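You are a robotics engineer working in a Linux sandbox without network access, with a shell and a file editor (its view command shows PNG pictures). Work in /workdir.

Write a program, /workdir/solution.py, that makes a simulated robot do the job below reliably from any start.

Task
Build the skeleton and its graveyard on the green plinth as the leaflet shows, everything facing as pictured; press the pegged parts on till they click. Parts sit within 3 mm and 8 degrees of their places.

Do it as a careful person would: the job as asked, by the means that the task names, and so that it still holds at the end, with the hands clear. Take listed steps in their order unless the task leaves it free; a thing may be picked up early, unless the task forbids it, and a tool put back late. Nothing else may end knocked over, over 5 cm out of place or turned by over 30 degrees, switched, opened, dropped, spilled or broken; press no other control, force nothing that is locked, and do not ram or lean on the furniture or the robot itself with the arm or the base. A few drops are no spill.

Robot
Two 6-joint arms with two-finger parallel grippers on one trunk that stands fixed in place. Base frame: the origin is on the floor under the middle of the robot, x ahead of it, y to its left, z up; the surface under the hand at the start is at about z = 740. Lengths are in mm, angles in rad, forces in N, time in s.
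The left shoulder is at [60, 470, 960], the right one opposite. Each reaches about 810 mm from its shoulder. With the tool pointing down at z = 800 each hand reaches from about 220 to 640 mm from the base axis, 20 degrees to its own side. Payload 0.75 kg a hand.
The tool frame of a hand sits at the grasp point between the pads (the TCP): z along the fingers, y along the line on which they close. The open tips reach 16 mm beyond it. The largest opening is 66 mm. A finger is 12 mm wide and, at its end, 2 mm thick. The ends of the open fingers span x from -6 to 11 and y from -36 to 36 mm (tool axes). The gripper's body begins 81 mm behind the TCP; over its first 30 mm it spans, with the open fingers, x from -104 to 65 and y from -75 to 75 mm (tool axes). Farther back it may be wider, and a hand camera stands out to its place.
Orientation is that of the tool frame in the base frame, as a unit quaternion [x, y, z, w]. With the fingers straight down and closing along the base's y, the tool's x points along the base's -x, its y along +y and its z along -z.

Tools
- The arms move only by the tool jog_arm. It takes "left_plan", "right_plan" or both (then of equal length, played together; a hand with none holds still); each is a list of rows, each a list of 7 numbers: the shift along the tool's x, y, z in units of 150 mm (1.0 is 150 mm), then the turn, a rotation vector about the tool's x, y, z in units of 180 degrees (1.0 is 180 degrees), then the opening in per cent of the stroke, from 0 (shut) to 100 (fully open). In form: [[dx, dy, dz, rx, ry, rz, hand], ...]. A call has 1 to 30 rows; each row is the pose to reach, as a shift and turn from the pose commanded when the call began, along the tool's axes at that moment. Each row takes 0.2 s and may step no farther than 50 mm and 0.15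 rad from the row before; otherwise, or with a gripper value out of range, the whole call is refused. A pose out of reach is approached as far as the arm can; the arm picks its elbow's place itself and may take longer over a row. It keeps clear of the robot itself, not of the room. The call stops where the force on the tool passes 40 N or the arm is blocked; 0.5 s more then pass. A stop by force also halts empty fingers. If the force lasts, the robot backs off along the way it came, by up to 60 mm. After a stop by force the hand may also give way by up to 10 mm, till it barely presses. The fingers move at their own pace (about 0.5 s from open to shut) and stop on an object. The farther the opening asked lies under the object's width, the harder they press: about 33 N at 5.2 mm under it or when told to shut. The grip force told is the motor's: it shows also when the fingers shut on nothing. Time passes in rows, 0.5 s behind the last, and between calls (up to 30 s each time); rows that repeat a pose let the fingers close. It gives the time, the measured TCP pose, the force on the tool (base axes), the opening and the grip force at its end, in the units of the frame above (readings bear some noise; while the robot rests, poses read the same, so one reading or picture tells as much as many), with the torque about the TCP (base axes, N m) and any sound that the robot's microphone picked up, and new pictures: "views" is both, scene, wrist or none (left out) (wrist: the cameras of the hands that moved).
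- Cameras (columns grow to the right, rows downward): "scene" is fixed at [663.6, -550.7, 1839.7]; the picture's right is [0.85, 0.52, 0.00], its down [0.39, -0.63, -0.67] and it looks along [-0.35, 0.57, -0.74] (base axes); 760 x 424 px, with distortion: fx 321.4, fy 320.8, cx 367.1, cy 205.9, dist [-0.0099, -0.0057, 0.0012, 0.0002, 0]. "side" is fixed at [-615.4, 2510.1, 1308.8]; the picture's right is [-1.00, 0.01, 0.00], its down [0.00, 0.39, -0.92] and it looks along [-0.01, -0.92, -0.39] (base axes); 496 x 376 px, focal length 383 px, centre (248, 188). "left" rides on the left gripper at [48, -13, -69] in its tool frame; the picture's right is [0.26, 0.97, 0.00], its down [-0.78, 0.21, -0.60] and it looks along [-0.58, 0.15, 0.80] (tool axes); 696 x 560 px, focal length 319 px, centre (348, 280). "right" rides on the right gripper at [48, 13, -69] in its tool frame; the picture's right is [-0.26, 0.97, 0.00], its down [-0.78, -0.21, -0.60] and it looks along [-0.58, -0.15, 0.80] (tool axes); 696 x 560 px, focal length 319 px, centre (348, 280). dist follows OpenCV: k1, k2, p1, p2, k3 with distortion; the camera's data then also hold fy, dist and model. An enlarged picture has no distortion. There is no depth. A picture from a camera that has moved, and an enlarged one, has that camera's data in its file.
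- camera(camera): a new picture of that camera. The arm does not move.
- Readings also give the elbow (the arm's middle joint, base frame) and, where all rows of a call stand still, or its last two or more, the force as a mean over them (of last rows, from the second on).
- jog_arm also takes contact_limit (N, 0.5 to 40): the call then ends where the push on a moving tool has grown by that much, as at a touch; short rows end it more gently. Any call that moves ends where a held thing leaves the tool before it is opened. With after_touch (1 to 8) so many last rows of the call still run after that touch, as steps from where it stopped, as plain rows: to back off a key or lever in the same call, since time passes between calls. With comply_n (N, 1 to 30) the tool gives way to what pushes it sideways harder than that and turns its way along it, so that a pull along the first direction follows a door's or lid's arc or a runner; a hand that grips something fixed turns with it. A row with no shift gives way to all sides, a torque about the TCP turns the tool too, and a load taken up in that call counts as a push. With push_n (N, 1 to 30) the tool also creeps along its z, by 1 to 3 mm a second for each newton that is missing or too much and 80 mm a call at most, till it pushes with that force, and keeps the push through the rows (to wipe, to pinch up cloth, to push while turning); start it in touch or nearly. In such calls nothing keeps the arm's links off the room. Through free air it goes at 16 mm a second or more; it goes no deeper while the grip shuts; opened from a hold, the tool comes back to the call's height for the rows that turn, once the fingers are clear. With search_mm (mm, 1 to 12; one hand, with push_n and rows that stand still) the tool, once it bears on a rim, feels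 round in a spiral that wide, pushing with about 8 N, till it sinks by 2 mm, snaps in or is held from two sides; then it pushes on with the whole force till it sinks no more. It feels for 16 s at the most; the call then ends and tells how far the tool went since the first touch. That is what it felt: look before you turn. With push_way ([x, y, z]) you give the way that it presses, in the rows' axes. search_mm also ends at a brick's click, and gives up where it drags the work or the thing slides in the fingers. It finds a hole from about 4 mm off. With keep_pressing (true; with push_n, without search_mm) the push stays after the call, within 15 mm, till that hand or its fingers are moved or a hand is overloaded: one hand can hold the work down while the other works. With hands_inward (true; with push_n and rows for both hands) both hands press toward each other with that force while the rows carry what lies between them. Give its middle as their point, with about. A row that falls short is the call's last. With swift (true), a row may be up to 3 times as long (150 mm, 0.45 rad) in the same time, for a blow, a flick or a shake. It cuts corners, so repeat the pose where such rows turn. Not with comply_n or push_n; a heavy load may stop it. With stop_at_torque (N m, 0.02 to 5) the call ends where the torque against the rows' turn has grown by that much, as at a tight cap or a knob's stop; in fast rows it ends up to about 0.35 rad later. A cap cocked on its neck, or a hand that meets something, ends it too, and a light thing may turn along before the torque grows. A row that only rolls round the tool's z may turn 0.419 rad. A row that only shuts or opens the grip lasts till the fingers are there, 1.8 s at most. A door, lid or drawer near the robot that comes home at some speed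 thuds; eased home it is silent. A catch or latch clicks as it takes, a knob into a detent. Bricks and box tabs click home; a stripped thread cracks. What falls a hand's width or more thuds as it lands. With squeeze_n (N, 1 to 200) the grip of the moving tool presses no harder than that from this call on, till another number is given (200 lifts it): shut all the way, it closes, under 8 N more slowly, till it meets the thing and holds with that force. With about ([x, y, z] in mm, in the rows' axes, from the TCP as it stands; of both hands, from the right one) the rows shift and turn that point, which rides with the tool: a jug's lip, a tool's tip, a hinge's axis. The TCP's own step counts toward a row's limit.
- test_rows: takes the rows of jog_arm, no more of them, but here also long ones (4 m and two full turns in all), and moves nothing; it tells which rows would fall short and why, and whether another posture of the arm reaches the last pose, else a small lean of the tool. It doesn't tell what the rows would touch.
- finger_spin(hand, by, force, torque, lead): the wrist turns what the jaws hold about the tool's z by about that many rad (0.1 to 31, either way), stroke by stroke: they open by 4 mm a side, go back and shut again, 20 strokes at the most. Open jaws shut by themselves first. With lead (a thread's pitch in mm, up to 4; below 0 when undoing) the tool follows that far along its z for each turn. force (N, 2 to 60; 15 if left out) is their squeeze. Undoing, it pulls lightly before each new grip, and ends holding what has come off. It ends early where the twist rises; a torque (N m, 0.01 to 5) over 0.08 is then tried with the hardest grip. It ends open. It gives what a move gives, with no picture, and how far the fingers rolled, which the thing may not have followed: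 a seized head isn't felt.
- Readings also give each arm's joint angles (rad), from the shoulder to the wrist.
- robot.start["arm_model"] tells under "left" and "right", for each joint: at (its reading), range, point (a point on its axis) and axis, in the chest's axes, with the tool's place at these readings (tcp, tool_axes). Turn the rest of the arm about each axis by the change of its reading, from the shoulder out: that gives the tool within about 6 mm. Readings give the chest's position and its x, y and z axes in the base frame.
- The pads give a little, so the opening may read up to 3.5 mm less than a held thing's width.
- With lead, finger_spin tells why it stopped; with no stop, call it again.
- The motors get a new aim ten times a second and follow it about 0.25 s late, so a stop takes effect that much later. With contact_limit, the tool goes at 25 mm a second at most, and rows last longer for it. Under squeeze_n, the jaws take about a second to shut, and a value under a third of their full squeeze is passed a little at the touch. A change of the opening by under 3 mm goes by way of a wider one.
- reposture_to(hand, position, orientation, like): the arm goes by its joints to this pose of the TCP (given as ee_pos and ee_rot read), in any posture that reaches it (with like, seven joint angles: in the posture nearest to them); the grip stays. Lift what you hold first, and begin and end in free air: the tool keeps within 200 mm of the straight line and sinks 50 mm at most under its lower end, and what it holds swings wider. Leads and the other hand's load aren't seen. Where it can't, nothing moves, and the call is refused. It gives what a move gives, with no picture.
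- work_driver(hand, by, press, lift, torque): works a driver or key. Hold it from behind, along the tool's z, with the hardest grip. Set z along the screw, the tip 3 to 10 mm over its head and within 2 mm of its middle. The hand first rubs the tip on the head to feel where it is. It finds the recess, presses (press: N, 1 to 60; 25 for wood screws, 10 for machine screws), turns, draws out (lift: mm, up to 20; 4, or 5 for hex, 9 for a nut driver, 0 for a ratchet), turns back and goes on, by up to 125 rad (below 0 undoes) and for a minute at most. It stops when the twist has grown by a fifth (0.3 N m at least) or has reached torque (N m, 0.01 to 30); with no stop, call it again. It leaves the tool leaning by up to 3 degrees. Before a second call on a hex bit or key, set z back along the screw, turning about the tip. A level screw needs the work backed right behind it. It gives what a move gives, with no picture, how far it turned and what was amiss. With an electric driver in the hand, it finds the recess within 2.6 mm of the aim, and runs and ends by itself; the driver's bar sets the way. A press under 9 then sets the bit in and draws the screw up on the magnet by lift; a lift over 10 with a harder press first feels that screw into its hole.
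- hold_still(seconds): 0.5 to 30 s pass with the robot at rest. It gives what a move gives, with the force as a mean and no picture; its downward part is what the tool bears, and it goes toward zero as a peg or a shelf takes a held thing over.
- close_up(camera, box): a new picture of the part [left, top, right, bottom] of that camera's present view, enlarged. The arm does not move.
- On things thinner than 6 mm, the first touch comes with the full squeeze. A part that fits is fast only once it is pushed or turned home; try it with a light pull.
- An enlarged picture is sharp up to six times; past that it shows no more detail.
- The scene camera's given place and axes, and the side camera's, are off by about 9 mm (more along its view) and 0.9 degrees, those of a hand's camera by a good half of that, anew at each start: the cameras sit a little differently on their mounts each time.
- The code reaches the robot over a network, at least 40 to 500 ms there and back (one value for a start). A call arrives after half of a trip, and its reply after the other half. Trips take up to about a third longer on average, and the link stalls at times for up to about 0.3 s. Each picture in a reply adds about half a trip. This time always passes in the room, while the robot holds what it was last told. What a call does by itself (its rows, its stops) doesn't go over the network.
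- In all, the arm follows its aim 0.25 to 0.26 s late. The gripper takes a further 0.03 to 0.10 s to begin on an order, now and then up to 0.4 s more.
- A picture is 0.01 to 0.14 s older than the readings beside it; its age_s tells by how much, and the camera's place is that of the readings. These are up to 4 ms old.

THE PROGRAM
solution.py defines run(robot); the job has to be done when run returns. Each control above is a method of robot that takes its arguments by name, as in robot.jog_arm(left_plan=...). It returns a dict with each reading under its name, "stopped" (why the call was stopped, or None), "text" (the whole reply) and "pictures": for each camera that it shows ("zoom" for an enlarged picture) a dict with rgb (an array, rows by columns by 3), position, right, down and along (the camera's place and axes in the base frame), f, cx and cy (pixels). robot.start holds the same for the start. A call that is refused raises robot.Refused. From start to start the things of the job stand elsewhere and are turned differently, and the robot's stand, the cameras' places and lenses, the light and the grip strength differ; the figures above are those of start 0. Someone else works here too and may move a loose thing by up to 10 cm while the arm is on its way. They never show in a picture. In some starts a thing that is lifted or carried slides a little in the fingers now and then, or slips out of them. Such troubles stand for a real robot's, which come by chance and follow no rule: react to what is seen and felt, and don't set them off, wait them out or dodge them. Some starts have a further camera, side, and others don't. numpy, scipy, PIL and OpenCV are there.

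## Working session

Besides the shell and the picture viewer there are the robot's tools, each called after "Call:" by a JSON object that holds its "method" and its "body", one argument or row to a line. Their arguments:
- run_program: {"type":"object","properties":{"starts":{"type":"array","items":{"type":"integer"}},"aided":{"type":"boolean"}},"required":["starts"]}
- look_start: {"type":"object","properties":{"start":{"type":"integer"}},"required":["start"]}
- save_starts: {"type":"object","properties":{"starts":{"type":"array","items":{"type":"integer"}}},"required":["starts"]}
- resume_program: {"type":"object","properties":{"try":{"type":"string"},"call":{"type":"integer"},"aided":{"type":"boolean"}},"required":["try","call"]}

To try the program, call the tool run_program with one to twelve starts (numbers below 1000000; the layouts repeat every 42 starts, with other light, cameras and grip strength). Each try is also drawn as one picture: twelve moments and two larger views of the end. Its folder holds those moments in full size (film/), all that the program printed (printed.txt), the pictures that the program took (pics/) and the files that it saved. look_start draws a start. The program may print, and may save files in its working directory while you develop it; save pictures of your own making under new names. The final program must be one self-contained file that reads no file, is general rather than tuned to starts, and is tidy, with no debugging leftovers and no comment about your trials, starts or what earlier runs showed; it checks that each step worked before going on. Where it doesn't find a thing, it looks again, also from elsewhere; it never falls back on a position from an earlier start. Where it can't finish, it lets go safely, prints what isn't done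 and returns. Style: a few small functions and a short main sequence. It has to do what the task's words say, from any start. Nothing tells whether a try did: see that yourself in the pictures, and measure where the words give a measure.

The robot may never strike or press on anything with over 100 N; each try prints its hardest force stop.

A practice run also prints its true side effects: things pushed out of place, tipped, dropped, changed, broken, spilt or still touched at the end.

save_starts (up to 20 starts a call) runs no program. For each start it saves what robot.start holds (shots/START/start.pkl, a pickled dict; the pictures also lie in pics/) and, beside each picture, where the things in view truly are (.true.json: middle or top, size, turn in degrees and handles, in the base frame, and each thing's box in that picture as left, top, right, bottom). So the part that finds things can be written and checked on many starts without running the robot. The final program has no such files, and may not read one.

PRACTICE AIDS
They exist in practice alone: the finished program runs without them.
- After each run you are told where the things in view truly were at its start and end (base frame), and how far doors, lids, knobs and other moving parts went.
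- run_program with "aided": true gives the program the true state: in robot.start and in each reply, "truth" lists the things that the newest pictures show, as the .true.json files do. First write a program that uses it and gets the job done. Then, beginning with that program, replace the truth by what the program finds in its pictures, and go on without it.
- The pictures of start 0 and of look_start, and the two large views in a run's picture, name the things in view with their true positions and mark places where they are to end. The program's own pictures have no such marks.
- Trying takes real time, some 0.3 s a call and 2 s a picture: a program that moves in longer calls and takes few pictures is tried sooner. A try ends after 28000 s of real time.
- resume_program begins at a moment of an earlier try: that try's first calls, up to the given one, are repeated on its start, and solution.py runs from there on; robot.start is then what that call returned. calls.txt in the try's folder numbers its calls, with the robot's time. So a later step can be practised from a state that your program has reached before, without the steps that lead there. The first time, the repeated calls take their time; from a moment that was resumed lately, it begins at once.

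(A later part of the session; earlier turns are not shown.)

```bash
cd /workdir; cat src/d_arm.py src/e_survey.py
```

```text
# ---------------------------------------------------------------- the arms

UPPER_ARM, FOREARM, HAND = 305.9, 300.0, 199.7
SHOULDER = {'left': np.array([60, 470, 960.0]), 'right': np.array([60, -470, 960.0])}
FLANGE = pose(X * HAND, Y * np.pi / 2)
STIFFNESS = np.array([43, 265, 227, 10.4, 37.1, 10.4]) * 1000  # N mm / rad
DEAD_BAND = rad([0.29, 0.78, 0.5, 0.15, 0.12, 0.35])
SAG = rad([0, -1.15, -0.58, 0, 0.1, 0])
LEAST_MOVE = np.array([0.6, 1.2, 1.5, 2, 1, 3]) / 1000
OPEN = 66.0
PAD = np.array([3, 0, 9.0])


def joint_frames(side, q):
    steps = zip((SHOULDER[side], 0 * X, UPPER_ARM * X, FOREARM * X, 0 * X, 0 * X), (Z, Y, Y, X, Y, X), q)
    T, frames = np.eye(4), []
    for shift, axis, angle in steps:
        T = T @ pose(shift, axis * angle)
        frames.append((T[:3, 3], T[:3, :3] @ axis))
    return frames, T @ FLANGE


def forward(side, q):
    return joint_frames(side, q)[1]


def joints(side, T):
    """The joint angles for a tool pose, elbow up; beyond reach, those of the stretched arm."""
    d = T[:3, 3] - HAND * T[:3, 2] - SHOULDER[side]
    span, waist, rise = norm(d), np.arctan2(d[1], d[0]), np.arctan2(d[2], norm(d[:2]))
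    up = rise + np.arccos(min(1, (span ** 2 + UPPER_ARM ** 2 - FOREARM ** 2) / (2 * span * UPPER_ARM)))
    fore = rise - np.arccos(min(1, (span ** 2 - UPPER_ARM ** 2 + FOREARM ** 2) / (2 * span * FOREARM)))
    M = (pose(turn=Y * fore) @ pose(turn=-Z * waist) @ T @ inv(FLANGE))[:3, :3]
    return np.array([waist, -up, up - fore, np.arctan2(M[1, 0], -M[2, 0]), np.arccos(np.clip(M[0, 0], -1, 1)),
                     np.arctan2(M[0, 1], M[0, 2])])


def stride(side, a, b, shift, turn):
    """How many steps of that size the tool needs between two postures."""
    poses = [forward(side, a + (b - a) * s) for s in np.linspace(0, 1, 2 if abs(b - a).max() < 0.2 else 9)]
    steps = np.array([twist(inv(P) @ Q) for P, Q in zip(poses, poses[1:])])
    return len(steps) * max(norm(steps[:, :3], axis=1).max() / shift, norm(steps[:, 3:], axis=1).max() / turn)


def eased(steps):
    """Shares of a way of so many steps that start and end gently."""
    share = np.cumsum([0.5] + [1.0] * int(np.ceil(steps - 1)) + [0.5, 0.25, 0.1])
    return share / share[-1]


class Filter:
    """A Kalman filter whose state starts at zero."""

    def __init__(self, spread):
        self.x, self.P = np.zeros(len(spread)), np.diag(np.square(spread))

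    def update(self, miss, noise, gate=40):
        """Corrects the state so that miss(state) gets small; refuses what does not fit the rest."""
        x = self.x
        for _ in range(3):
            r = miss(x)
            H = np.array([(miss(x + 1e-5 * e) - r) / 1e-5 for e in np.eye(len(x))]).T
            r = r + H @ (self.x - x)
            S = H @ self.P @ H.T + noise
            gain = self.P @ H.T @ inv(S)
            x = self.x - gain @ r
        self.surprise = r @ inv(S) @ r
        if self.surprise < gate:
            self.x, self.P = x, self.P - gain @ S @ gain.T
        return self.surprise < gate


class Calibration(Filter):
    """The joints' errors, the cameras' mounts, and the place of the plinth that serves as a gauge."""

    def __init__(self):
        arm = np.r_[rad([2, 2, 2, 3, 3, 3]), rad([1, 0.5, 0.5, 0.7, 0.7, 0.3]), rad([0.7, 0.5]), [4] * 3, [0.008] * 3]
        super().__init__(np.r_[arm, arm, 0, 0, 0])
        self.first = {'left': 0, 'right': 20}

    def errors(self, side, q, x=None):
        """True joint angles less those read: offsets, errors of scale, and sag."""
        e = (self.x if x is None else x)[self.first[side]:]
        middle = np.array([-0.8 * np.sign(SHOULDER[side][1]), -0.9, 1.2, 0, 1.3, 0])
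        reach = np.cos(q[1]) + np.cos(q[1] + q[2]) - 1.5
        return e[:6] + e[6:12] * (q - middle) + np.r_[0, e[12:14] * reach, 0, 0, 0]

    def mount(self, side, x=None):
        e = (self.x if x is None else x)[self.first[side] + 14:]
        return pose(e[:3], e[3:6])

    def camera(self, side, q, nominal, x=None):
        return forward(side, q + self.errors(side, q, x)) @ self.mount(side, x) @ nominal

    def plinth(self, x=None):
        e = (self.x if x is None else x)[40:]
        return flat(e[0], e[1], TABLE, e[2])

    def expect_plinth(self, T):
        self.x[40:], self.P[40:, 40:] = (T[0, 3], T[1, 3], heading(T)), np.diag([40, 40, 0.2]) ** 2


def finger_solids(width):
    blade = np.array([[x, y, z] for z, xs, ys in ((16, (-2.0, 7.9), (0, 1.1)), (-38, (-22.7, 17.8), (5.85, 27.6)))
                      for x in xs for y in ys])
    root = np.r_[blade[4:], [[-29, 8, -58], [-29, 31, -58]], ring(11, 7, (20, -54))[:, [0, 2, 1]],
                 ring(11, 31, (20, -54))[:, [0, 2, 1]]]
    return [(V + Y * width / 2) * [1, s, 1] for V in (blade, root) for s in (1, -1)]


BODY = [box(169, 156, -160, -81, (-19.5, 0)), box(46, 70, -81, -52, (52, 0)), box(70, 70, -235, -160)]
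BODY_POINTS = np.r_[Shape(BODY, step=25).points, grid(72, 24) + [-19.5, 0, -81], [[52, 0, -52]]]
FINGER_POINTS = Shape(finger_solids(0)[::2], step=5).points


def hand_points(width):
    """Points all over the fingers and the body of the hand, in the tool's frame."""
    finger = FINGER_POINTS + Y * width / 2
    return np.r_[finger, finger * [1, -1, 1], BODY_POINTS]


def hand(T, width):
    return Thing(Shape(finger_solids(width) + BODY, step=50), T)


def limb(side, T):
    """Points on the hand and along the arm."""
    frames = joint_frames(side, joints(side, T))[0]
    bones = np.concatenate([np.linspace(frames[k][0], frames[k + 1][0], 8) for k in (1, 2)])
    return np.r_[apply(T, hand_points(OPEN)[::3]), (bones[:, None] + np.r_[np.eye(3), -np.eye(3)] * 45).reshape(-1, 3)]


def slack(side, T):
    """How far the nearest joint stays from its limit at this tool pose."""
    q = joints(side, T)
    return min(q[2] - 0.35, q[1] + 1.95, 2 * (-0.15 - q[1]), 1.6 - abs(q[3]), q[4] - 0.25, 2.2 - q[4], 3.05 - abs(q[5]))


class Arm:
    """One arm with its hand and camera. To the part that it holds it is the base."""
    stack = []

    def __init__(self, robot, side, calibration):
        self.robot, self.side, self.calibration = robot, side, calibration
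        self.outward = np.sign(SHOULDER[side][1])
        self.home = flat(330, 400 * self.outward, 1030) @ DOWN
        self.read(robot.start)
        self.command, self.bias, self.band, self.unsure = self.q + SAG, SAG, DEAD_BAND, True
        self.opening, self.held, self.grasp, self.clicked = OPEN, None, None, False
        self.nominal = inv(forward(side, self.q)) @ camera_pose(robot.start['pictures'][side])
        self.blank = View(robot.start['pictures'][side], None)

    def read(self, reply):
        T = pose(reply[self.side + '_ee_pos'])
        T[:3, :3] = Rotation.from_quat(reply[self.side + '_ee_rot']).as_matrix()
        self.reply, self.q = reply, joints(self.side, T)
        self.width, self.force = reply[self.side + '_width'], np.array(reply[self.side + '_contact_force'])

    @property
    def tool(self):
        """Where the tool truly is."""
        return self.truly(self.q)

    T = tool

    @property
    def points(self):
        """The hand and what it holds, in the tool's frame."""
        points = hand_points(self.opening or self.width)
        return np.r_[points, apply(self.held.place, self.held.shape.some)] if self.held else points

    def truly(self, q):
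        return forward(self.side, q + self.calibration.errors(self.side, q))

    def aim(self, T):
        """The joint readings at which the tool truly is at T."""
        q = joints(self.side, T)
        return q - self.calibration.errors(self.side, q - self.calibration.errors(self.side, q))

    def rows(self, commands):
        back, steps = inv(forward(self.side, self.command)), [np.zeros(6)]
        for q in commands:
            step = twist(back @ forward(self.side, q))
            if norm(step[3:] - steps[-1][3:]) > np.pi:
                step[3:] -= 2 * np.pi * unit(step[3:])
            steps.append(step)
        return {self.side + '_plan': [[*(step / np.repeat([150, np.pi], 3)).tolist(), 100 * self.opening / OPEN]
                                      for step in steps[1:]]}

    def allows(self, path):
        """Whether the robot would let the arm go through these joint readings."""
        some = np.linspace(0, len(path) - 1, min(len(path), 30)).round().astype(int)
        text = self.robot.test_rows(**self.rows([path[i] + SAG for i in some]))['text']
        if 'would fall short' in text: log('   refused', text.split('(')[1][:70])  # DEV
        return 'would fall short' not in text

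    def play(self, commands, **options):
        """Plays joint commands as rows."""
        commands = [a + (b - a) * s for a, b in zip([self.command] + commands, commands)
                    for s in np.linspace(0, 1, max(1, int(np.ceil(stride(self.side, a, b, 47, 0.14)))) + 1)[1:]]
        for k in range(0, len(commands), 30):
            self.read(self.robot.jog_arm(**self.rows(commands[k:k + 30]), **options))
            self.command = commands[k:k + 30][-1]
            self.clicked |= 'snap' in self.reply['text']
            if 'heard' in self.reply['text']: log('    ', said(self.reply).split(']', 1)[-1])  # DEV
            if self.reply['stopped'] or 'out of reach' in self.reply['text']:
                log('STOP', self.reply['stopped'], self.q, self.force, said(self.reply))
                self.command, self.bias, self.unsure = self.q + (0 if self.reply['stopped'] else SAG), SAG, True
                raise Trouble(self.reply['stopped'] or 'the arm could not get there')
            if self.held and self.width < self.grasp.width / 2 - 1:
                raise Trouble(f'the {self.held.name} slipped out')

    def settle(self):
        """After a stop the commanded pose is not known; this sets it anew, in free air."""
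        T = forward(self.side, self.q + SAG)
        self.read(self.robot.reposture_to(hand=self.side, position=T[:3, 3].tolist(),
                                          orientation=Rotation.from_matrix(T[:3, :3]).as_quat().tolist()))
        self.command, self.bias, self.unsure = joints(self.side, T), SAG, False

    def follow(self, path, free=True):
        """Goes through joint readings, leading each moving joint by its friction; in free air it learns the sag."""
        steps = np.diff([self.q, *path], axis=0)
        moving, lead, commands = abs(steps).sum(0) > LEAST_MOVE, np.zeros(6), []
        for q, step in zip(path, steps):
            lead = np.where(moving & (abs(step) > 1e-4), np.sign(step), lead)
            commands.append(q + self.bias + lead * self.band)
        self.play([np.where(moving, q, self.command) for q in commands + commands[-1:] * 2 + [path[-1] + self.bias]])
        if free:
            short = moving * (path[-1] - self.q)
            self.bias = (self.bias + 0.35 * short).clip(SAG - 0.025, SAG + 0.025)
            self.band = (self.band + 0.2 * short * lead).clip(0.7 * DEAD_BAND, 1.3 * DEAD_BAND)
            if abs(path[-1] - self.q).max() > 0.05:
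                log('HELD BACK', path[-1] - self.q, said(self.reply))
                raise Trouble('something held the arm back')

    def levers(self, point):
        """How a point in the hand moves with each joint."""
        return np.transpose([np.cross(axis, point - origin) for origin, axis in joint_frames(self.side, self.q)[0]])

    def nudge(self, point, shift, which, free=True):
        """Shifts a point in the hand a little by as few joints as will do, since each sticks and slips."""
        step = np.zeros(6)
        step[which] = np.linalg.solve(self.levers(point)[:len(which), which], shift[:len(which)])
        self.follow([self.q + step * s for s in eased(norm(shift) / 2.5)[:-1]] + [self.q + step], free)

    def ramp(self, command):
        self.play([self.command + (command - self.command) * s for s in (0.3, 0.55, 0.75, 0.9, 1, 1)])

    def push(self, point, force):
        """Leads the springy joints by as much as exerts that force at the point."""
        lead = force @ self.levers(point) / STIFFNESS
        self.ramp(self.q + self.bias + lead + self.band * np.tanh(2 * lead / self.band))

    def line(self, start, end, pace):
        """Joint readings on the straight way between two tool poses."""
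        turn = twist(inv(start) @ end)[3:]
        shift = end[:3, 3] - start[:3, 3]
        steps = eased(max(norm(shift) / pace, norm(turn) / min(0.1, pace / 100)))
        return [self.aim(pose(shift * s) @ start @ pose(turn=turn * s)) for s in steps]

    def move(self, T, within=None, pace=30.0, at=PAD, free=True):
        """Goes straight to T, and corrects till the point at (in the tool's frame) is within so many mm."""
        self.follow(self.line(self.tool, T, pace), free)
        for _ in range(4):
            if within and norm(apply(self.tool, at) - apply(T, at)) > within:
                self.follow([self.aim(T)])

    def above(self, T, floor):
        """T raised till the hand and its load are above the floor, and drawn in as far as the reach asks."""
        T = raised(T, max(0, floor - apply(T, self.points)[:, 2].min()))
        while joints(self.side, T)[2] < 0.4:
            T = pose(2 * unit((SHOULDER[self.side] - T[:3, 3] + HAND * T[:3, 2]) * [1, 1, 0])) @ T
        return T

    def route(self, start, end, things, lift=0):
        """Joint readings that go up, across clear of the things, and down again; None if there are none."""
        for floor in TABLE + np.arange(110 + lift, 350, 20):
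            up, over = self.above(start, floor), self.above(end, floor)
            a, b = self.aim(up), self.aim(over)
            across = [a + (b - a) * s for s in eased(stride(self.side, a, b, 40, 0.12))]
            swept = np.concatenate([apply(self.truly(q), self.points) for q in across])
            if swept[:, 2].min() > TABLE + 95 and gap(swept, [thing for thing in things if thing is not self.held], 16) > 15:
                rise, sink = (self.line(P, Q, 25) if abs(P - Q).max() > 0.1 else [] for P, Q in ((start, up), (over, end)))
                return rise + across + sink

    def way(self, T, things=(), margin=0):
        """A route to T that the robot allows, with a margin toward itself, if there is one."""
        for lift in (0, 40, 80):
            route = self.route(self.tool, T, things, lift)
            if route and self.allows(route + [self.aim(pose(-(X + Z) * margin) @ T)]):
                return route

    def travel(self, T, things=()):
        if self.unsure:
            self.follow(self.line(self.tool, self.above(self.tool, TABLE + 120), 20), free=False)
            self.settle()
        path = self.way(T, things)
        if not path:
            raise Trouble('there is no free way for the arm')
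        self.follow(path)

    def grip(self, opening, **options):
        self.opening = opening
        self.play([self.command] * 3, **options)

    @property
    def sight(self):
        """The camera's present view, without a picture."""
        view = copy(self.blank)
        view.camera = self.calibration.camera(self.side, self.q, self.nominal)
        return view

    def look(self, box=None):
        if box is None:
            picture = self.robot.camera(camera=self.side)['pictures'][self.side]
        else:
            picture = self.robot.close_up(camera=self.side, box=[int(b) for b in box])['pictures']['zoom']
        return self.view(picture)

    def view(self, picture):
        q = joints(self.side, camera_pose(picture) @ inv(self.nominal))
        view = View(picture, self.calibration.camera(self.side, q, self.nominal))
        view.q = q
        view.free[view.mask(finger_solids(self.width), inv(self.calibration.mount(self.side) @ self.nominal), 4)] = 0
        return view


# ---------------------------------------------------------------- learning the arms' errors

FREE = (15, 15, 15, 0.06, 0.06, 0.1)


def measure_mount(arm, picture):
    """Finds how the camera sits on the hand from the outline of the fingers."""
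    blades = Shape(finger_solids(arm.width)[:2], step=1)
    blades.sharp[:] = False
    blades.sides[blades.points[:, 2] < -24] = 0
    view = View(picture, arm.nominal)
    fit = search(view, blades, [np.eye(4)], 10, (4, 4, 4, 0.008, 0.008, 0.008), axes=(X, Y, Z), keep=8, blur=7)[0]
    noise = inv(fit.information + np.eye(6) * 1e-6) + np.diag([0.1] * 3 + [0.001] * 3) ** 2 if fit.score > 0.6 else None
    log('mount', arm.side, fit.score, twist(fit.T))
    return noise is not None and arm.calibration.update(lambda x: twist(arm.calibration.mount(arm.side, x) @ fit.T), noise)


def learn_from_plinth(arm, view, fit):
    seen, cal = inv(view.camera) @ fit.T, arm.calibration
    lever = np.eye(6)
    lever[:3, 3:] = np.cross(np.eye(3), inv(seen)[:3, 3])
    noise = inv(fit.information + np.eye(6) * 1e-6) + lever @ np.diag([0.6] * 3 + [0.002] * 3) ** 2 @ lever.T
    ok = cal.update(lambda x: twist(inv(cal.camera(arm.side, view.q, arm.nominal, x) @ seen) @ cal.plinth(x)), noise)
    view.camera = cal.camera(arm.side, view.q, arm.nominal)
    fit.T = view.camera @ seen
    return ok


def tool_looking_at(arm, target, distance, way, roll, row=-0.45):
    """A tool pose whose camera sees the target above the fingers, along that way."""
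    ray = unit(apply(arm.nominal, [0, row, 1]) - arm.nominal[:3, 3])
    swing = lambda a, b: pose(turn=unit(np.cross(a, b) + 1e-9) * np.arccos(np.clip(a @ b, -1, 1)))
    R = swing(-Z, way) @ pose(turn=Z * roll) @ DOWN @ swing(ray, Z)
    return pose(target - R[:3, :3] @ (ray * distance + arm.nominal[:3, 3])) @ R


def slanted(azimuth, slope):
    return np.array([np.cos(azimuth) * np.sin(slope), np.sin(azimuth) * np.sin(slope), -np.cos(slope)])


def aloft(T, floor):
    """Whether all of the hand is above the floor, before the leaflet and off the robot's deck."""
    x, y, z = apply(T, hand_points(OPEN)).T
    return z.min() > floor and (x - 0.55 * (z - TABLE)).max() < 590 and T[0, 3] > 215 and x.min() > 120


def viewpoints(arm, target, distances, slopes, floor):
    """All tried tool poses within reach that look at the target and stay above the floor."""
    away = np.arctan2(*(target - SHOULDER[arm.side])[1::-1])
    poses = [tool_looking_at(arm, target, d, slanted(away + a, s), away + r) for d in distances for s in rad(slopes)
             for a in rad(np.arange(0, 360, 30)) for r in rad(np.arange(-120, 121, 40))]
    return [T for T in poses if slack(arm.side, T) > 0.15 and aloft(T, floor)]


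def frame(view, points, margin=12.0):
    """A box of the picture that holds the points."""
    pixels, size = view.pixel(points), np.array(view.free.shape[::-1])
    half = min(1, max(1 / 6, ((np.ptp(pixels, axis=0) + 2 * margin) / size).max())) * size / 2
    middle = np.clip((pixels.min(0) + pixels.max(0)) / 2, half, size - half)
    return np.r_[middle - half, middle + half]


def close_look(arm, points, margin=12.0):
    return arm.look(frame(arm.sight, points, margin))


def gauge(arm, guesses, radius, view):
    """Learns from the plinth as it shows in the view; tells whether it was found."""
    fit = search(view, PLINTH, guesses, radius, FREE, keep=8, blur=6)[0]
    if fit.score > 0.6 and not arm.calibration.P[40:].any():
        arm.calibration.expect_plinth(fit.T)
    ok = fit.score > 0.6 and learn_from_plinth(arm, view, fit)
    log('gauge', arm.side, fit.score, ok, getattr(arm.calibration, 'surprise', 0), twist(fit.T) * D)
    return ok


def calibrate(arm, around):
    """Learns the arm's errors from looking at the plinth in postures that differ as much as they can."""
    cal, been, good = arm.calibration, [], 0
    poses = viewpoints(arm, np.r_[around, TABLE + 20], (250, 330, 430), (10, 25, 40, 55), 870)
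    postures = np.array([joints(arm.side, T) for T in poses])
    for _ in range(12):
        if good:
            merit = norm((postures[:, None] - been) * [3, 2, 1.5, 1.5, 1.5, 0.5], axis=2).min(1)
        else:
            merit = np.array([T[2, 3] / 100 - 4 * T[2, 2] for T in poses]) - abs(postures[:, 5])
        arm.travel(poses.pop(merit.argmax()))
        been, postures = been + [arm.q], np.delete(postures, merit.argmax(), axis=0)
        if good:
            guesses = [cal.plinth() @ pose(turn=Z * a) for a in rad([-4, 0, 4])]
            good += gauge(arm, guesses, 30, close_look(arm, apply(cal.plinth(), PLINTH.corners), 30))
        else:
            view = arm.look()
            good += gauge(arm, Part('plinth').turned(flat(*(green_patch(view)[1] or around), TABLE)), 45, view)
        if good == 7:
            return
    raise Trouble(f'the {arm.side} camera does not make out the plinth')
```

```bash
cd /workdir; cat src/f_plan.py src/g_find.py
```

```text
# ---------------------------------------------------------------- choosing arm, grasp and place

ACROSS, ALONG, ROUND = (0, 180), (90, 270), range(0, 360, 15)
GRIPS = dict(  # the pinched point, the ways to close (0: along y), the width there, and a cost
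    plinth=[((0, 19, 40), ACROSS, 46, 0)],
    fence=[((0, 0, 24), ACROSS, 6, 0)],
    cross=[((0, 0, 45), ACROSS, 8, 0)],
    gravestone=[((0, 0, 38), ACROSS, 8, 0)],
    candle=[((0, 0, 24), ROUND, 12, 0)],
    pumpkin=[((0, 0, 14), range(0, 360, 45), 33, 0)],
    raven=[((-1, 0, 17), ACROSS, 15, 0)],
    pelvis=[((0, 0, 13), ACROSS, 18, 0), ((0, 0, 17), ALONG, 52, 2)],
    leg=[((1, 0, 10.3), ACROSS, 8, 0)],
    arm=[((1, 0, 10.3), ACROSS, 8, 0)],
    backbone=[((0, 0, 22), ROUND, 20, 0)],
    ribcage=[((0, 0, 29), ACROSS, 33, 0), ((0, 0, 52), ACROSS + ALONG, 8, 4)],
    skull=[((0, 0, 42), ALONG, 39, 0), ((0, 0, 42), ACROSS, 49, 1)],
    hat=[((0, 0, 18), ROUND, 26, 0)])
DECK = Thing(Shape([box(400, 1400, -100, 100)], step=500), flat(-32, 0, TABLE))
NEIGHBOURS = Shape([box(600, 600, 0, 85)], step=500)  # room kept for what stands beside the mat


class Grasp:
    """A pose of the tool in a part's frame."""

    def __init__(self, point, azimuth, tilt, width, cost):
        self.T = flat(*point, rad(azimuth)) @ DOWN @ pose(turn=Y * rad(tilt)) @ pose(-PAD)
        self.width, self.opening, self.cost = width, min(OPEN, width + 13), cost + abs(tilt) / 8
        self.tilt = tilt  # DEV


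def grasps(part):
    return [Grasp(point, azimuth, tilt, width, cost) for point, azimuths, width, cost in GRIPS[part.name]
            for azimuth in azimuths for tilt in range(-45, 46, 5)]


def strain(arm, T):
    """A cost that grows toward the limits of the arm's reach."""
    room = slack(arm.side, T)
    return np.inf if room < 0.07 else 12 * max(0, 0.3 - room)


class Table:
    """The things on the table, and the two arms that work there."""

    def __init__(self, robot):
        calibration = Calibration()
        self.arms, self.things, self.mat = [Arm(robot, side, calibration) for side in SHOULDER], [], None
        self.ferried, self.tried = [], []

    def named(self, name):
        return [thing for thing in self.things if thing.name == name]

    def others(self, *parts):
        return [thing for thing in self.things if thing not in parts]

    def borne_by(self, part):
        """The part and all that sits on it."""
        return [thing for thing in self.things if part in thing.stack]

    def other_arm(self, arm):
        return self.arms[arm is self.arms[0]]

    @property
    def neighbours(self):
        low, high = self.mat
        return [Thing(NEIGHBOURS, flat(low[0] + 300, y, TABLE)) for y in (low[1] - 355, high[1] + 360)]

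    def room(self, points, things):
        """How far the points stay from the things, the table and the leaflet."""
        x, _, z = points.T
        return min(z.min() - TABLE, self.mat[1, 0] + 48 - (x - 0.55 * (z - TABLE)).max(), gap(points, things, 12))

    def crowding(self, arm, T, opening, things):
        """A cost that grows as the hand, on its way to T, comes near to anything."""
        points, body = hand_points(opening), apply(T, BODY_POINTS)
        fingers = np.concatenate([apply(T @ pose(-Z * back), points[:-len(body)]) for back in (0, 20, 45)])
        room = min(self.room(fingers, things), self.room(body, things) - 5,
                   gap(apply(forward(arm.side, arm.aim(T) + SAG), points) + Z * 22, [DECK]) - 12)
        return np.inf if room < 1 else max(0, 7 - room) ** 2 / 8 + (5 - gap(body, self.neighbours, 5)) / 5

    def plan(self, part, goals, limit=np.inf):
        """The cheapest arm, grasp and goal for taking the part to one of the goals (pose, cost); None if there is none."""
        self.park(*self.arms)
        things, queue, numbers, refused = self.others(*self.borne_by(part)), [], count(), 0
        for arm, grasp in product(self.arms, grasps(part)):
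            heappush(queue, (grasp.cost + strain(arm, part.T @ grasp.T), next(numbers), 0, arm, grasp, None))
        while queue and queue[0][0] < limit and refused < 25:
            cost, _, stage, arm, grasp, goal = heappop(queue)
            if stage == 0:
                cost += self.crowding(arm, part.T @ grasp.T, grasp.opening, things)
                later = [(cost + more + strain(arm, T @ grasp.T), T) for T, more in goals if cost + more < limit]
            elif stage == 1:
                later = [(cost + self.crowding(arm, goal @ grasp.T, min(OPEN, grasp.width + 8), things), goal)]
            elif arm.way(part.T @ grasp.T, margin=5) and arm.way(goal @ grasp.T, margin=5):
                log('  plan', part.name, arm.side, 'cost', cost, 'tilt', grasp.tilt, 'w', grasp.width, 'from', part.T[:2, 3], 'goal', twist(goal)[[0, 1, 5]])
                return arm, grasp, goal
            else:
                later, refused = [], refused + 1
            for cost, goal in later:
                heappush(queue, (cost, next(numbers), stage + 1, arm, grasp, goal))

    def spots(self, part, reserved=()):
        """Goals on free places of the mat, with a cost for being cramped, hard to reach or far away."""
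        low, high = self.mat
        radius = norm(part.shape.corners[:, :2], axis=1).max()
        places = np.mgrid[low[0] + radius:high[0] - radius:12, low[1] + radius:high[1] - radius:12].reshape(2, -1).T
        room = np.min([thing.shape.distance(apply(inv(thing.T), np.c_[places, np.full(len(places), TABLE + z)]))
                       for thing in [*self.others(part), *reserved] for z in (8, 30)], axis=0) - radius
        reach = cdist(places, [shoulder[:2] for shoulder in SHOULDER.values()]).min(1)
        cost = ((40 - room).clip(0) + (reach - 560).clip(0) + (275 - places[:, 0]).clip(0)) / 8
        cost, goals = np.where(room < 10, np.inf, cost + norm(places - part.T[:2, 3], axis=1) / 100), []
        while len(goals) < 100 and cost.min() < np.inf:
            best = places[cost.argmin()]
            goals += [(flat(*best, TABLE, yaw), cost.min()) for yaw in rad(np.arange(0, 360, 45))]
            cost[norm(places - best, axis=1) < 40] = np.inf
        return goals

    def free_goal(self, arm, reserved=()):
        """The best free place for what the arm holds."""
        def cost(spot):
            T = spot[0] @ inv(arm.held.place)
            return spot[1] + strain(arm, T) + self.crowding(arm, T, arm.grasp.opening, self.others(arm.held))
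        return min(self.spots(arm.held, reserved), key=cost)[0]

    def park(self, *arms):
        """Takes the hands aside, first one that has a free way."""
        away = [arm for arm in arms if norm(arm.tool[:3, 3] - arm.home[:3, 3]) > 50]
        for arm in sorted(away, key=lambda arm: len(away) > 1 and not arm.way(arm.home, self.things)):
            arm.travel(arm.home, self.things)


# ---------------------------------------------------------------- finding things

STANDING = (4, 4, 2, 0.015, 0.015, 0.1)
BLACK = ('fence', 'raven', 'hat')


def channels(view):
    return np.moveaxis(cv2.GaussianBlur(view.image, (0, 0), 1.5), 2, 0)


def green_patch(view):
    """The area and the middle of the largest green patch on the table that could be the plinth."""
    r, g, b = channels(view)
    labels = cv2.connectedComponents(np.uint8((g > 1.02 * r) & (g > 1.12 * b) & (g > 0.3) & (view.free > 0)))[1]
    patches = [(0, None)]
    for k in np.argsort(-np.bincount(labels.ravel())[1:])[:4] + 1:
        hull = cv2.convexHull(view.ground(np.argwhere(labels == k)[::5, ::-1], TABLE + 13)[:, :2].astype('f'))
        (x, y), sides, _ = cv2.minAreaRect(hull)
        if max(sides) < 260 and min(sides) > 70 and x < 680:
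            patches.append((cv2.contourArea(hull), (x, y)))
    return max(patches, key=lambda patch: patch[0])


def blue_mat(views):
    """The least and the greatest x and y of the mat."""
    points = []
    for view in views:
        r, g, b = channels(view)
        blue = cv2.morphologyEx(np.uint8((b > 1.08 * r) & (g > 1.05 * r) & (b > 0.3) & (view.free > 0)), cv2.MORPH_OPEN, np.ones((7, 7)))
        ground = view.ground(np.argwhere(blue)[::7, ::-1], TABLE)
        points.append(ground[norm(ground - view.camera[:3, 3], axis=1) < 600, :2])
    cells, hits = np.unique(np.concatenate(points) // 5, axis=0, return_counts=True)
    if (hits > 2).sum() < 1000:
        raise Trouble('the mat is not to be seen')
    return np.percentile(cells[hits > 2] * 5 + 2.5, [0.5, 99.5], axis=0)


def lookouts(arm, roll=0.0):
    """Tool poses from which the arm's camera sees its half of the table."""
    poses = []
    for x, y in ((250, 370), (250, 100), (470, 100), (470, 370)):
        target = np.array([x, y * arm.outward, TABLE])
        away = np.arctan2(*(target - SHOULDER[arm.side])[1::-1])
        tries = (tool_looking_at(arm, target, 400, slanted(away, slope), roll, -0.5) for slope in rad([0, 10, 20, 30]))
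        poses += [T for T in tries if slack(arm.side, T) > 0.15][:1]
    return poses


def tour(table, near, roll=0.0):
    """Takes the hands from lookout to lookout, the nearest first, and gives each arm with its view."""
    stops = [(arm, T) for arm in table.arms for T in lookouts(arm, roll)]
    for arm, T in stops if near is None else sorted(stops, key=lambda stop: norm(stop[1][:2, 3] - near)):
        table.park(table.other_arm(arm))
        arm.travel(T, table.things)
        yield arm, arm.look()


def sights(table, view):
    """Places on and near the mat where something shows that is not known, the most striking first."""
    dx, dy = (cv2.Sobel(view.image, -1, i, 1 - i, scale=1 / 8) for i in (1, 0))
    free = cv2.erode(view.free, np.ones((5, 5))) * ~view.covered(table.things, 4)
    weight = free / ((dx * dx + dy * dy).sum(2) + 0.03 ** 2)
    xx, xy, yy = (cv2.GaussianBlur(weight * products.sum(2), (0, 0), 9) for products in (dx * dx, dx * dy, dy * dy))
    corners = (xx + yy) / 2 - np.hypot((xx - yy) / 2, xy)
    peaks = np.argwhere((corners == cv2.dilate(corners, np.ones((21, 21)))) & (corners > 0.07))
    places = view.ground(peaks[np.argsort(-corners[tuple(peaks.T)]), ::-1], TABLE + 18)
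    inside = ((places[:, :2] > table.mat[0] - [50, 130]) & (places[:, :2] < table.mat[1] + [50, 130])).all(1)
    return places[inside & (unit(view.camera[:3, 3] - places)[:, 2] > 0.8)]


def has_colour(view, part, T):
    """Whether the colour that shows where the part is taken to be could be its own."""
    pixels = view.image[view.covered([Thing(part.shape, T)]) & (view.free > 0)]
    r, g, b = np.median(pixels, axis=0) if len(pixels) else (0, 0, 1)
    if part.name in BLACK:
        return r < 0.72 and b < 1.15 * r
    return r > 0.6 and b < 1.08 * r and (r > 1.2 * g and r > 1.6 * b) == (part.name == 'pumpkin')


def recognise(table, view, part, T, radius):
    """The best fit of the part, turned any way, near T."""
    others = table.others(part)
    fits = search(view, part.shape, part.turned(T), radius, STANDING, others, keep=6, blur=5)
    fits = [fit for fit in fits if has_colour(view, part, fit.T)] or [Fit(T)]
    if fits[0].score > 0.4 and part.name not in ALIKE:
        fits = [refine(view, part.shape, fits[0].T @ pose(turn=Z * a), STANDING, others, (4, 3, 3)) for a in rad(np.arange(0, 360, 45))]
    return max(fits, key=lambda fit: fit.evidence)


def find_loose(table, parts, near=None):
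    """Finds parts that stand about, from enlarged pictures of whatever is not known."""
    best = {part: Fit(None) for part in parts}
    table.things = table.others(*parts)
    for roll, enough in ((0, 0.58), (0.8, 0.5), (-0.8, 0.45)):
        seen = []
        for arm, view in tour(table, near, roll):
            for place in sights(table, view):
                if gap(place[None], [part for part in parts if part in table.things]) > 15 and all(norm(place - p) > 18 for p in seen):
                    seen.append(place)
                    zoom = close_look(arm, place + box(120, 120, 0, 0), 0)
                    fits = {part: recognise(table, zoom, part, flat(*place[:2], TABLE), 32) for part in best}
                    part = max(fits, key=lambda part: fits[part].evidence)
                    log('  sight', place[:2], *[f'{p.name[:3]} {f.score:.2f}/{f.evidence:.0f}' for p, f in fits.items() if f.length])
                    best[part] = max(best[part], fits[part], key=lambda fit: fit.evidence)
                for part in [part for part in best if best[part].score > enough]:
                    part.put(best.pop(part).T)
                    table.things.append(part)
                    log('found', part.name, twist(part.T) * D)
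                if not best:
                    return
    raise Trouble('not found: ' + ', '.join(part.name for part in best))


def find_large(table, base, views):
    """Finds the plinth, the tray or the rack, with all that sits on it, in the first view that shows it well."""
    base.put(np.eye(4))
    shape, best = joined(table.borne_by(base), base.T), Fit(None)
    for view in views:
        middle = view.ground(view.centre - [0, 0.4 * view.f], TABLE)[0]
        fit = search(view, shape, base.turned(pose(middle)), 200, (6, 6, 4, 0.02, 0.02, 0.1), keep=6, blur=4)[0]
        best = max(best, fit, key=lambda fit: (fit.score > 0.55, fit.evidence))
        if best.score > 0.66 and best.length > 6 * shape.radius:
            break
    log('found', base.name, best.score, best.length / shape.radius, twist(best.T) * D if best.score else '')
    if best.score < 0.55:
        raise Trouble(f'not found: {base.name}')
    base.put(level(best.T))


def survey(table):
    """Learns the arms' errors and where all the parts are."""
    for arm in table.arms:
        if not measure_mount(arm, arm.robot.start['pictures'][arm.side]):
            table.park(arm)
            measure_mount(arm, arm.robot.camera(camera=arm.side)['pictures'][arm.side])
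    looks = list(tour(table, None))
    around = max((green_patch(view) for _, view in looks), key=lambda patch: patch[0])[1]
    if not around:
        raise Trouble('not found: plinth')
    for arm in table.arms[::-1]:
        table.park(table.other_arm(arm))
        calibrate(arm, around)
    for arm, view in looks:
        view.camera = arm.calibration.camera(arm.side, view.q, arm.nominal)
    views = [view for _, view in looks]
    table.mat, table.things = blue_mat(views), [Part('plinth', arm.calibration.plinth())]
    arm.robot.note('cal', x=arm.calibration.x, P=arm.calibration.P)  # DEV
    for name, members in PACKED.items():
        holder = Part(name)
        table.things += [holder] + [Part(member, place, holder) for member, place in members]
        find_large(table, holder, chain(views, (view for _, view in tour(table, None, 0.8))))
    find_loose(table, [Part(name) for name in PEGGED])
```

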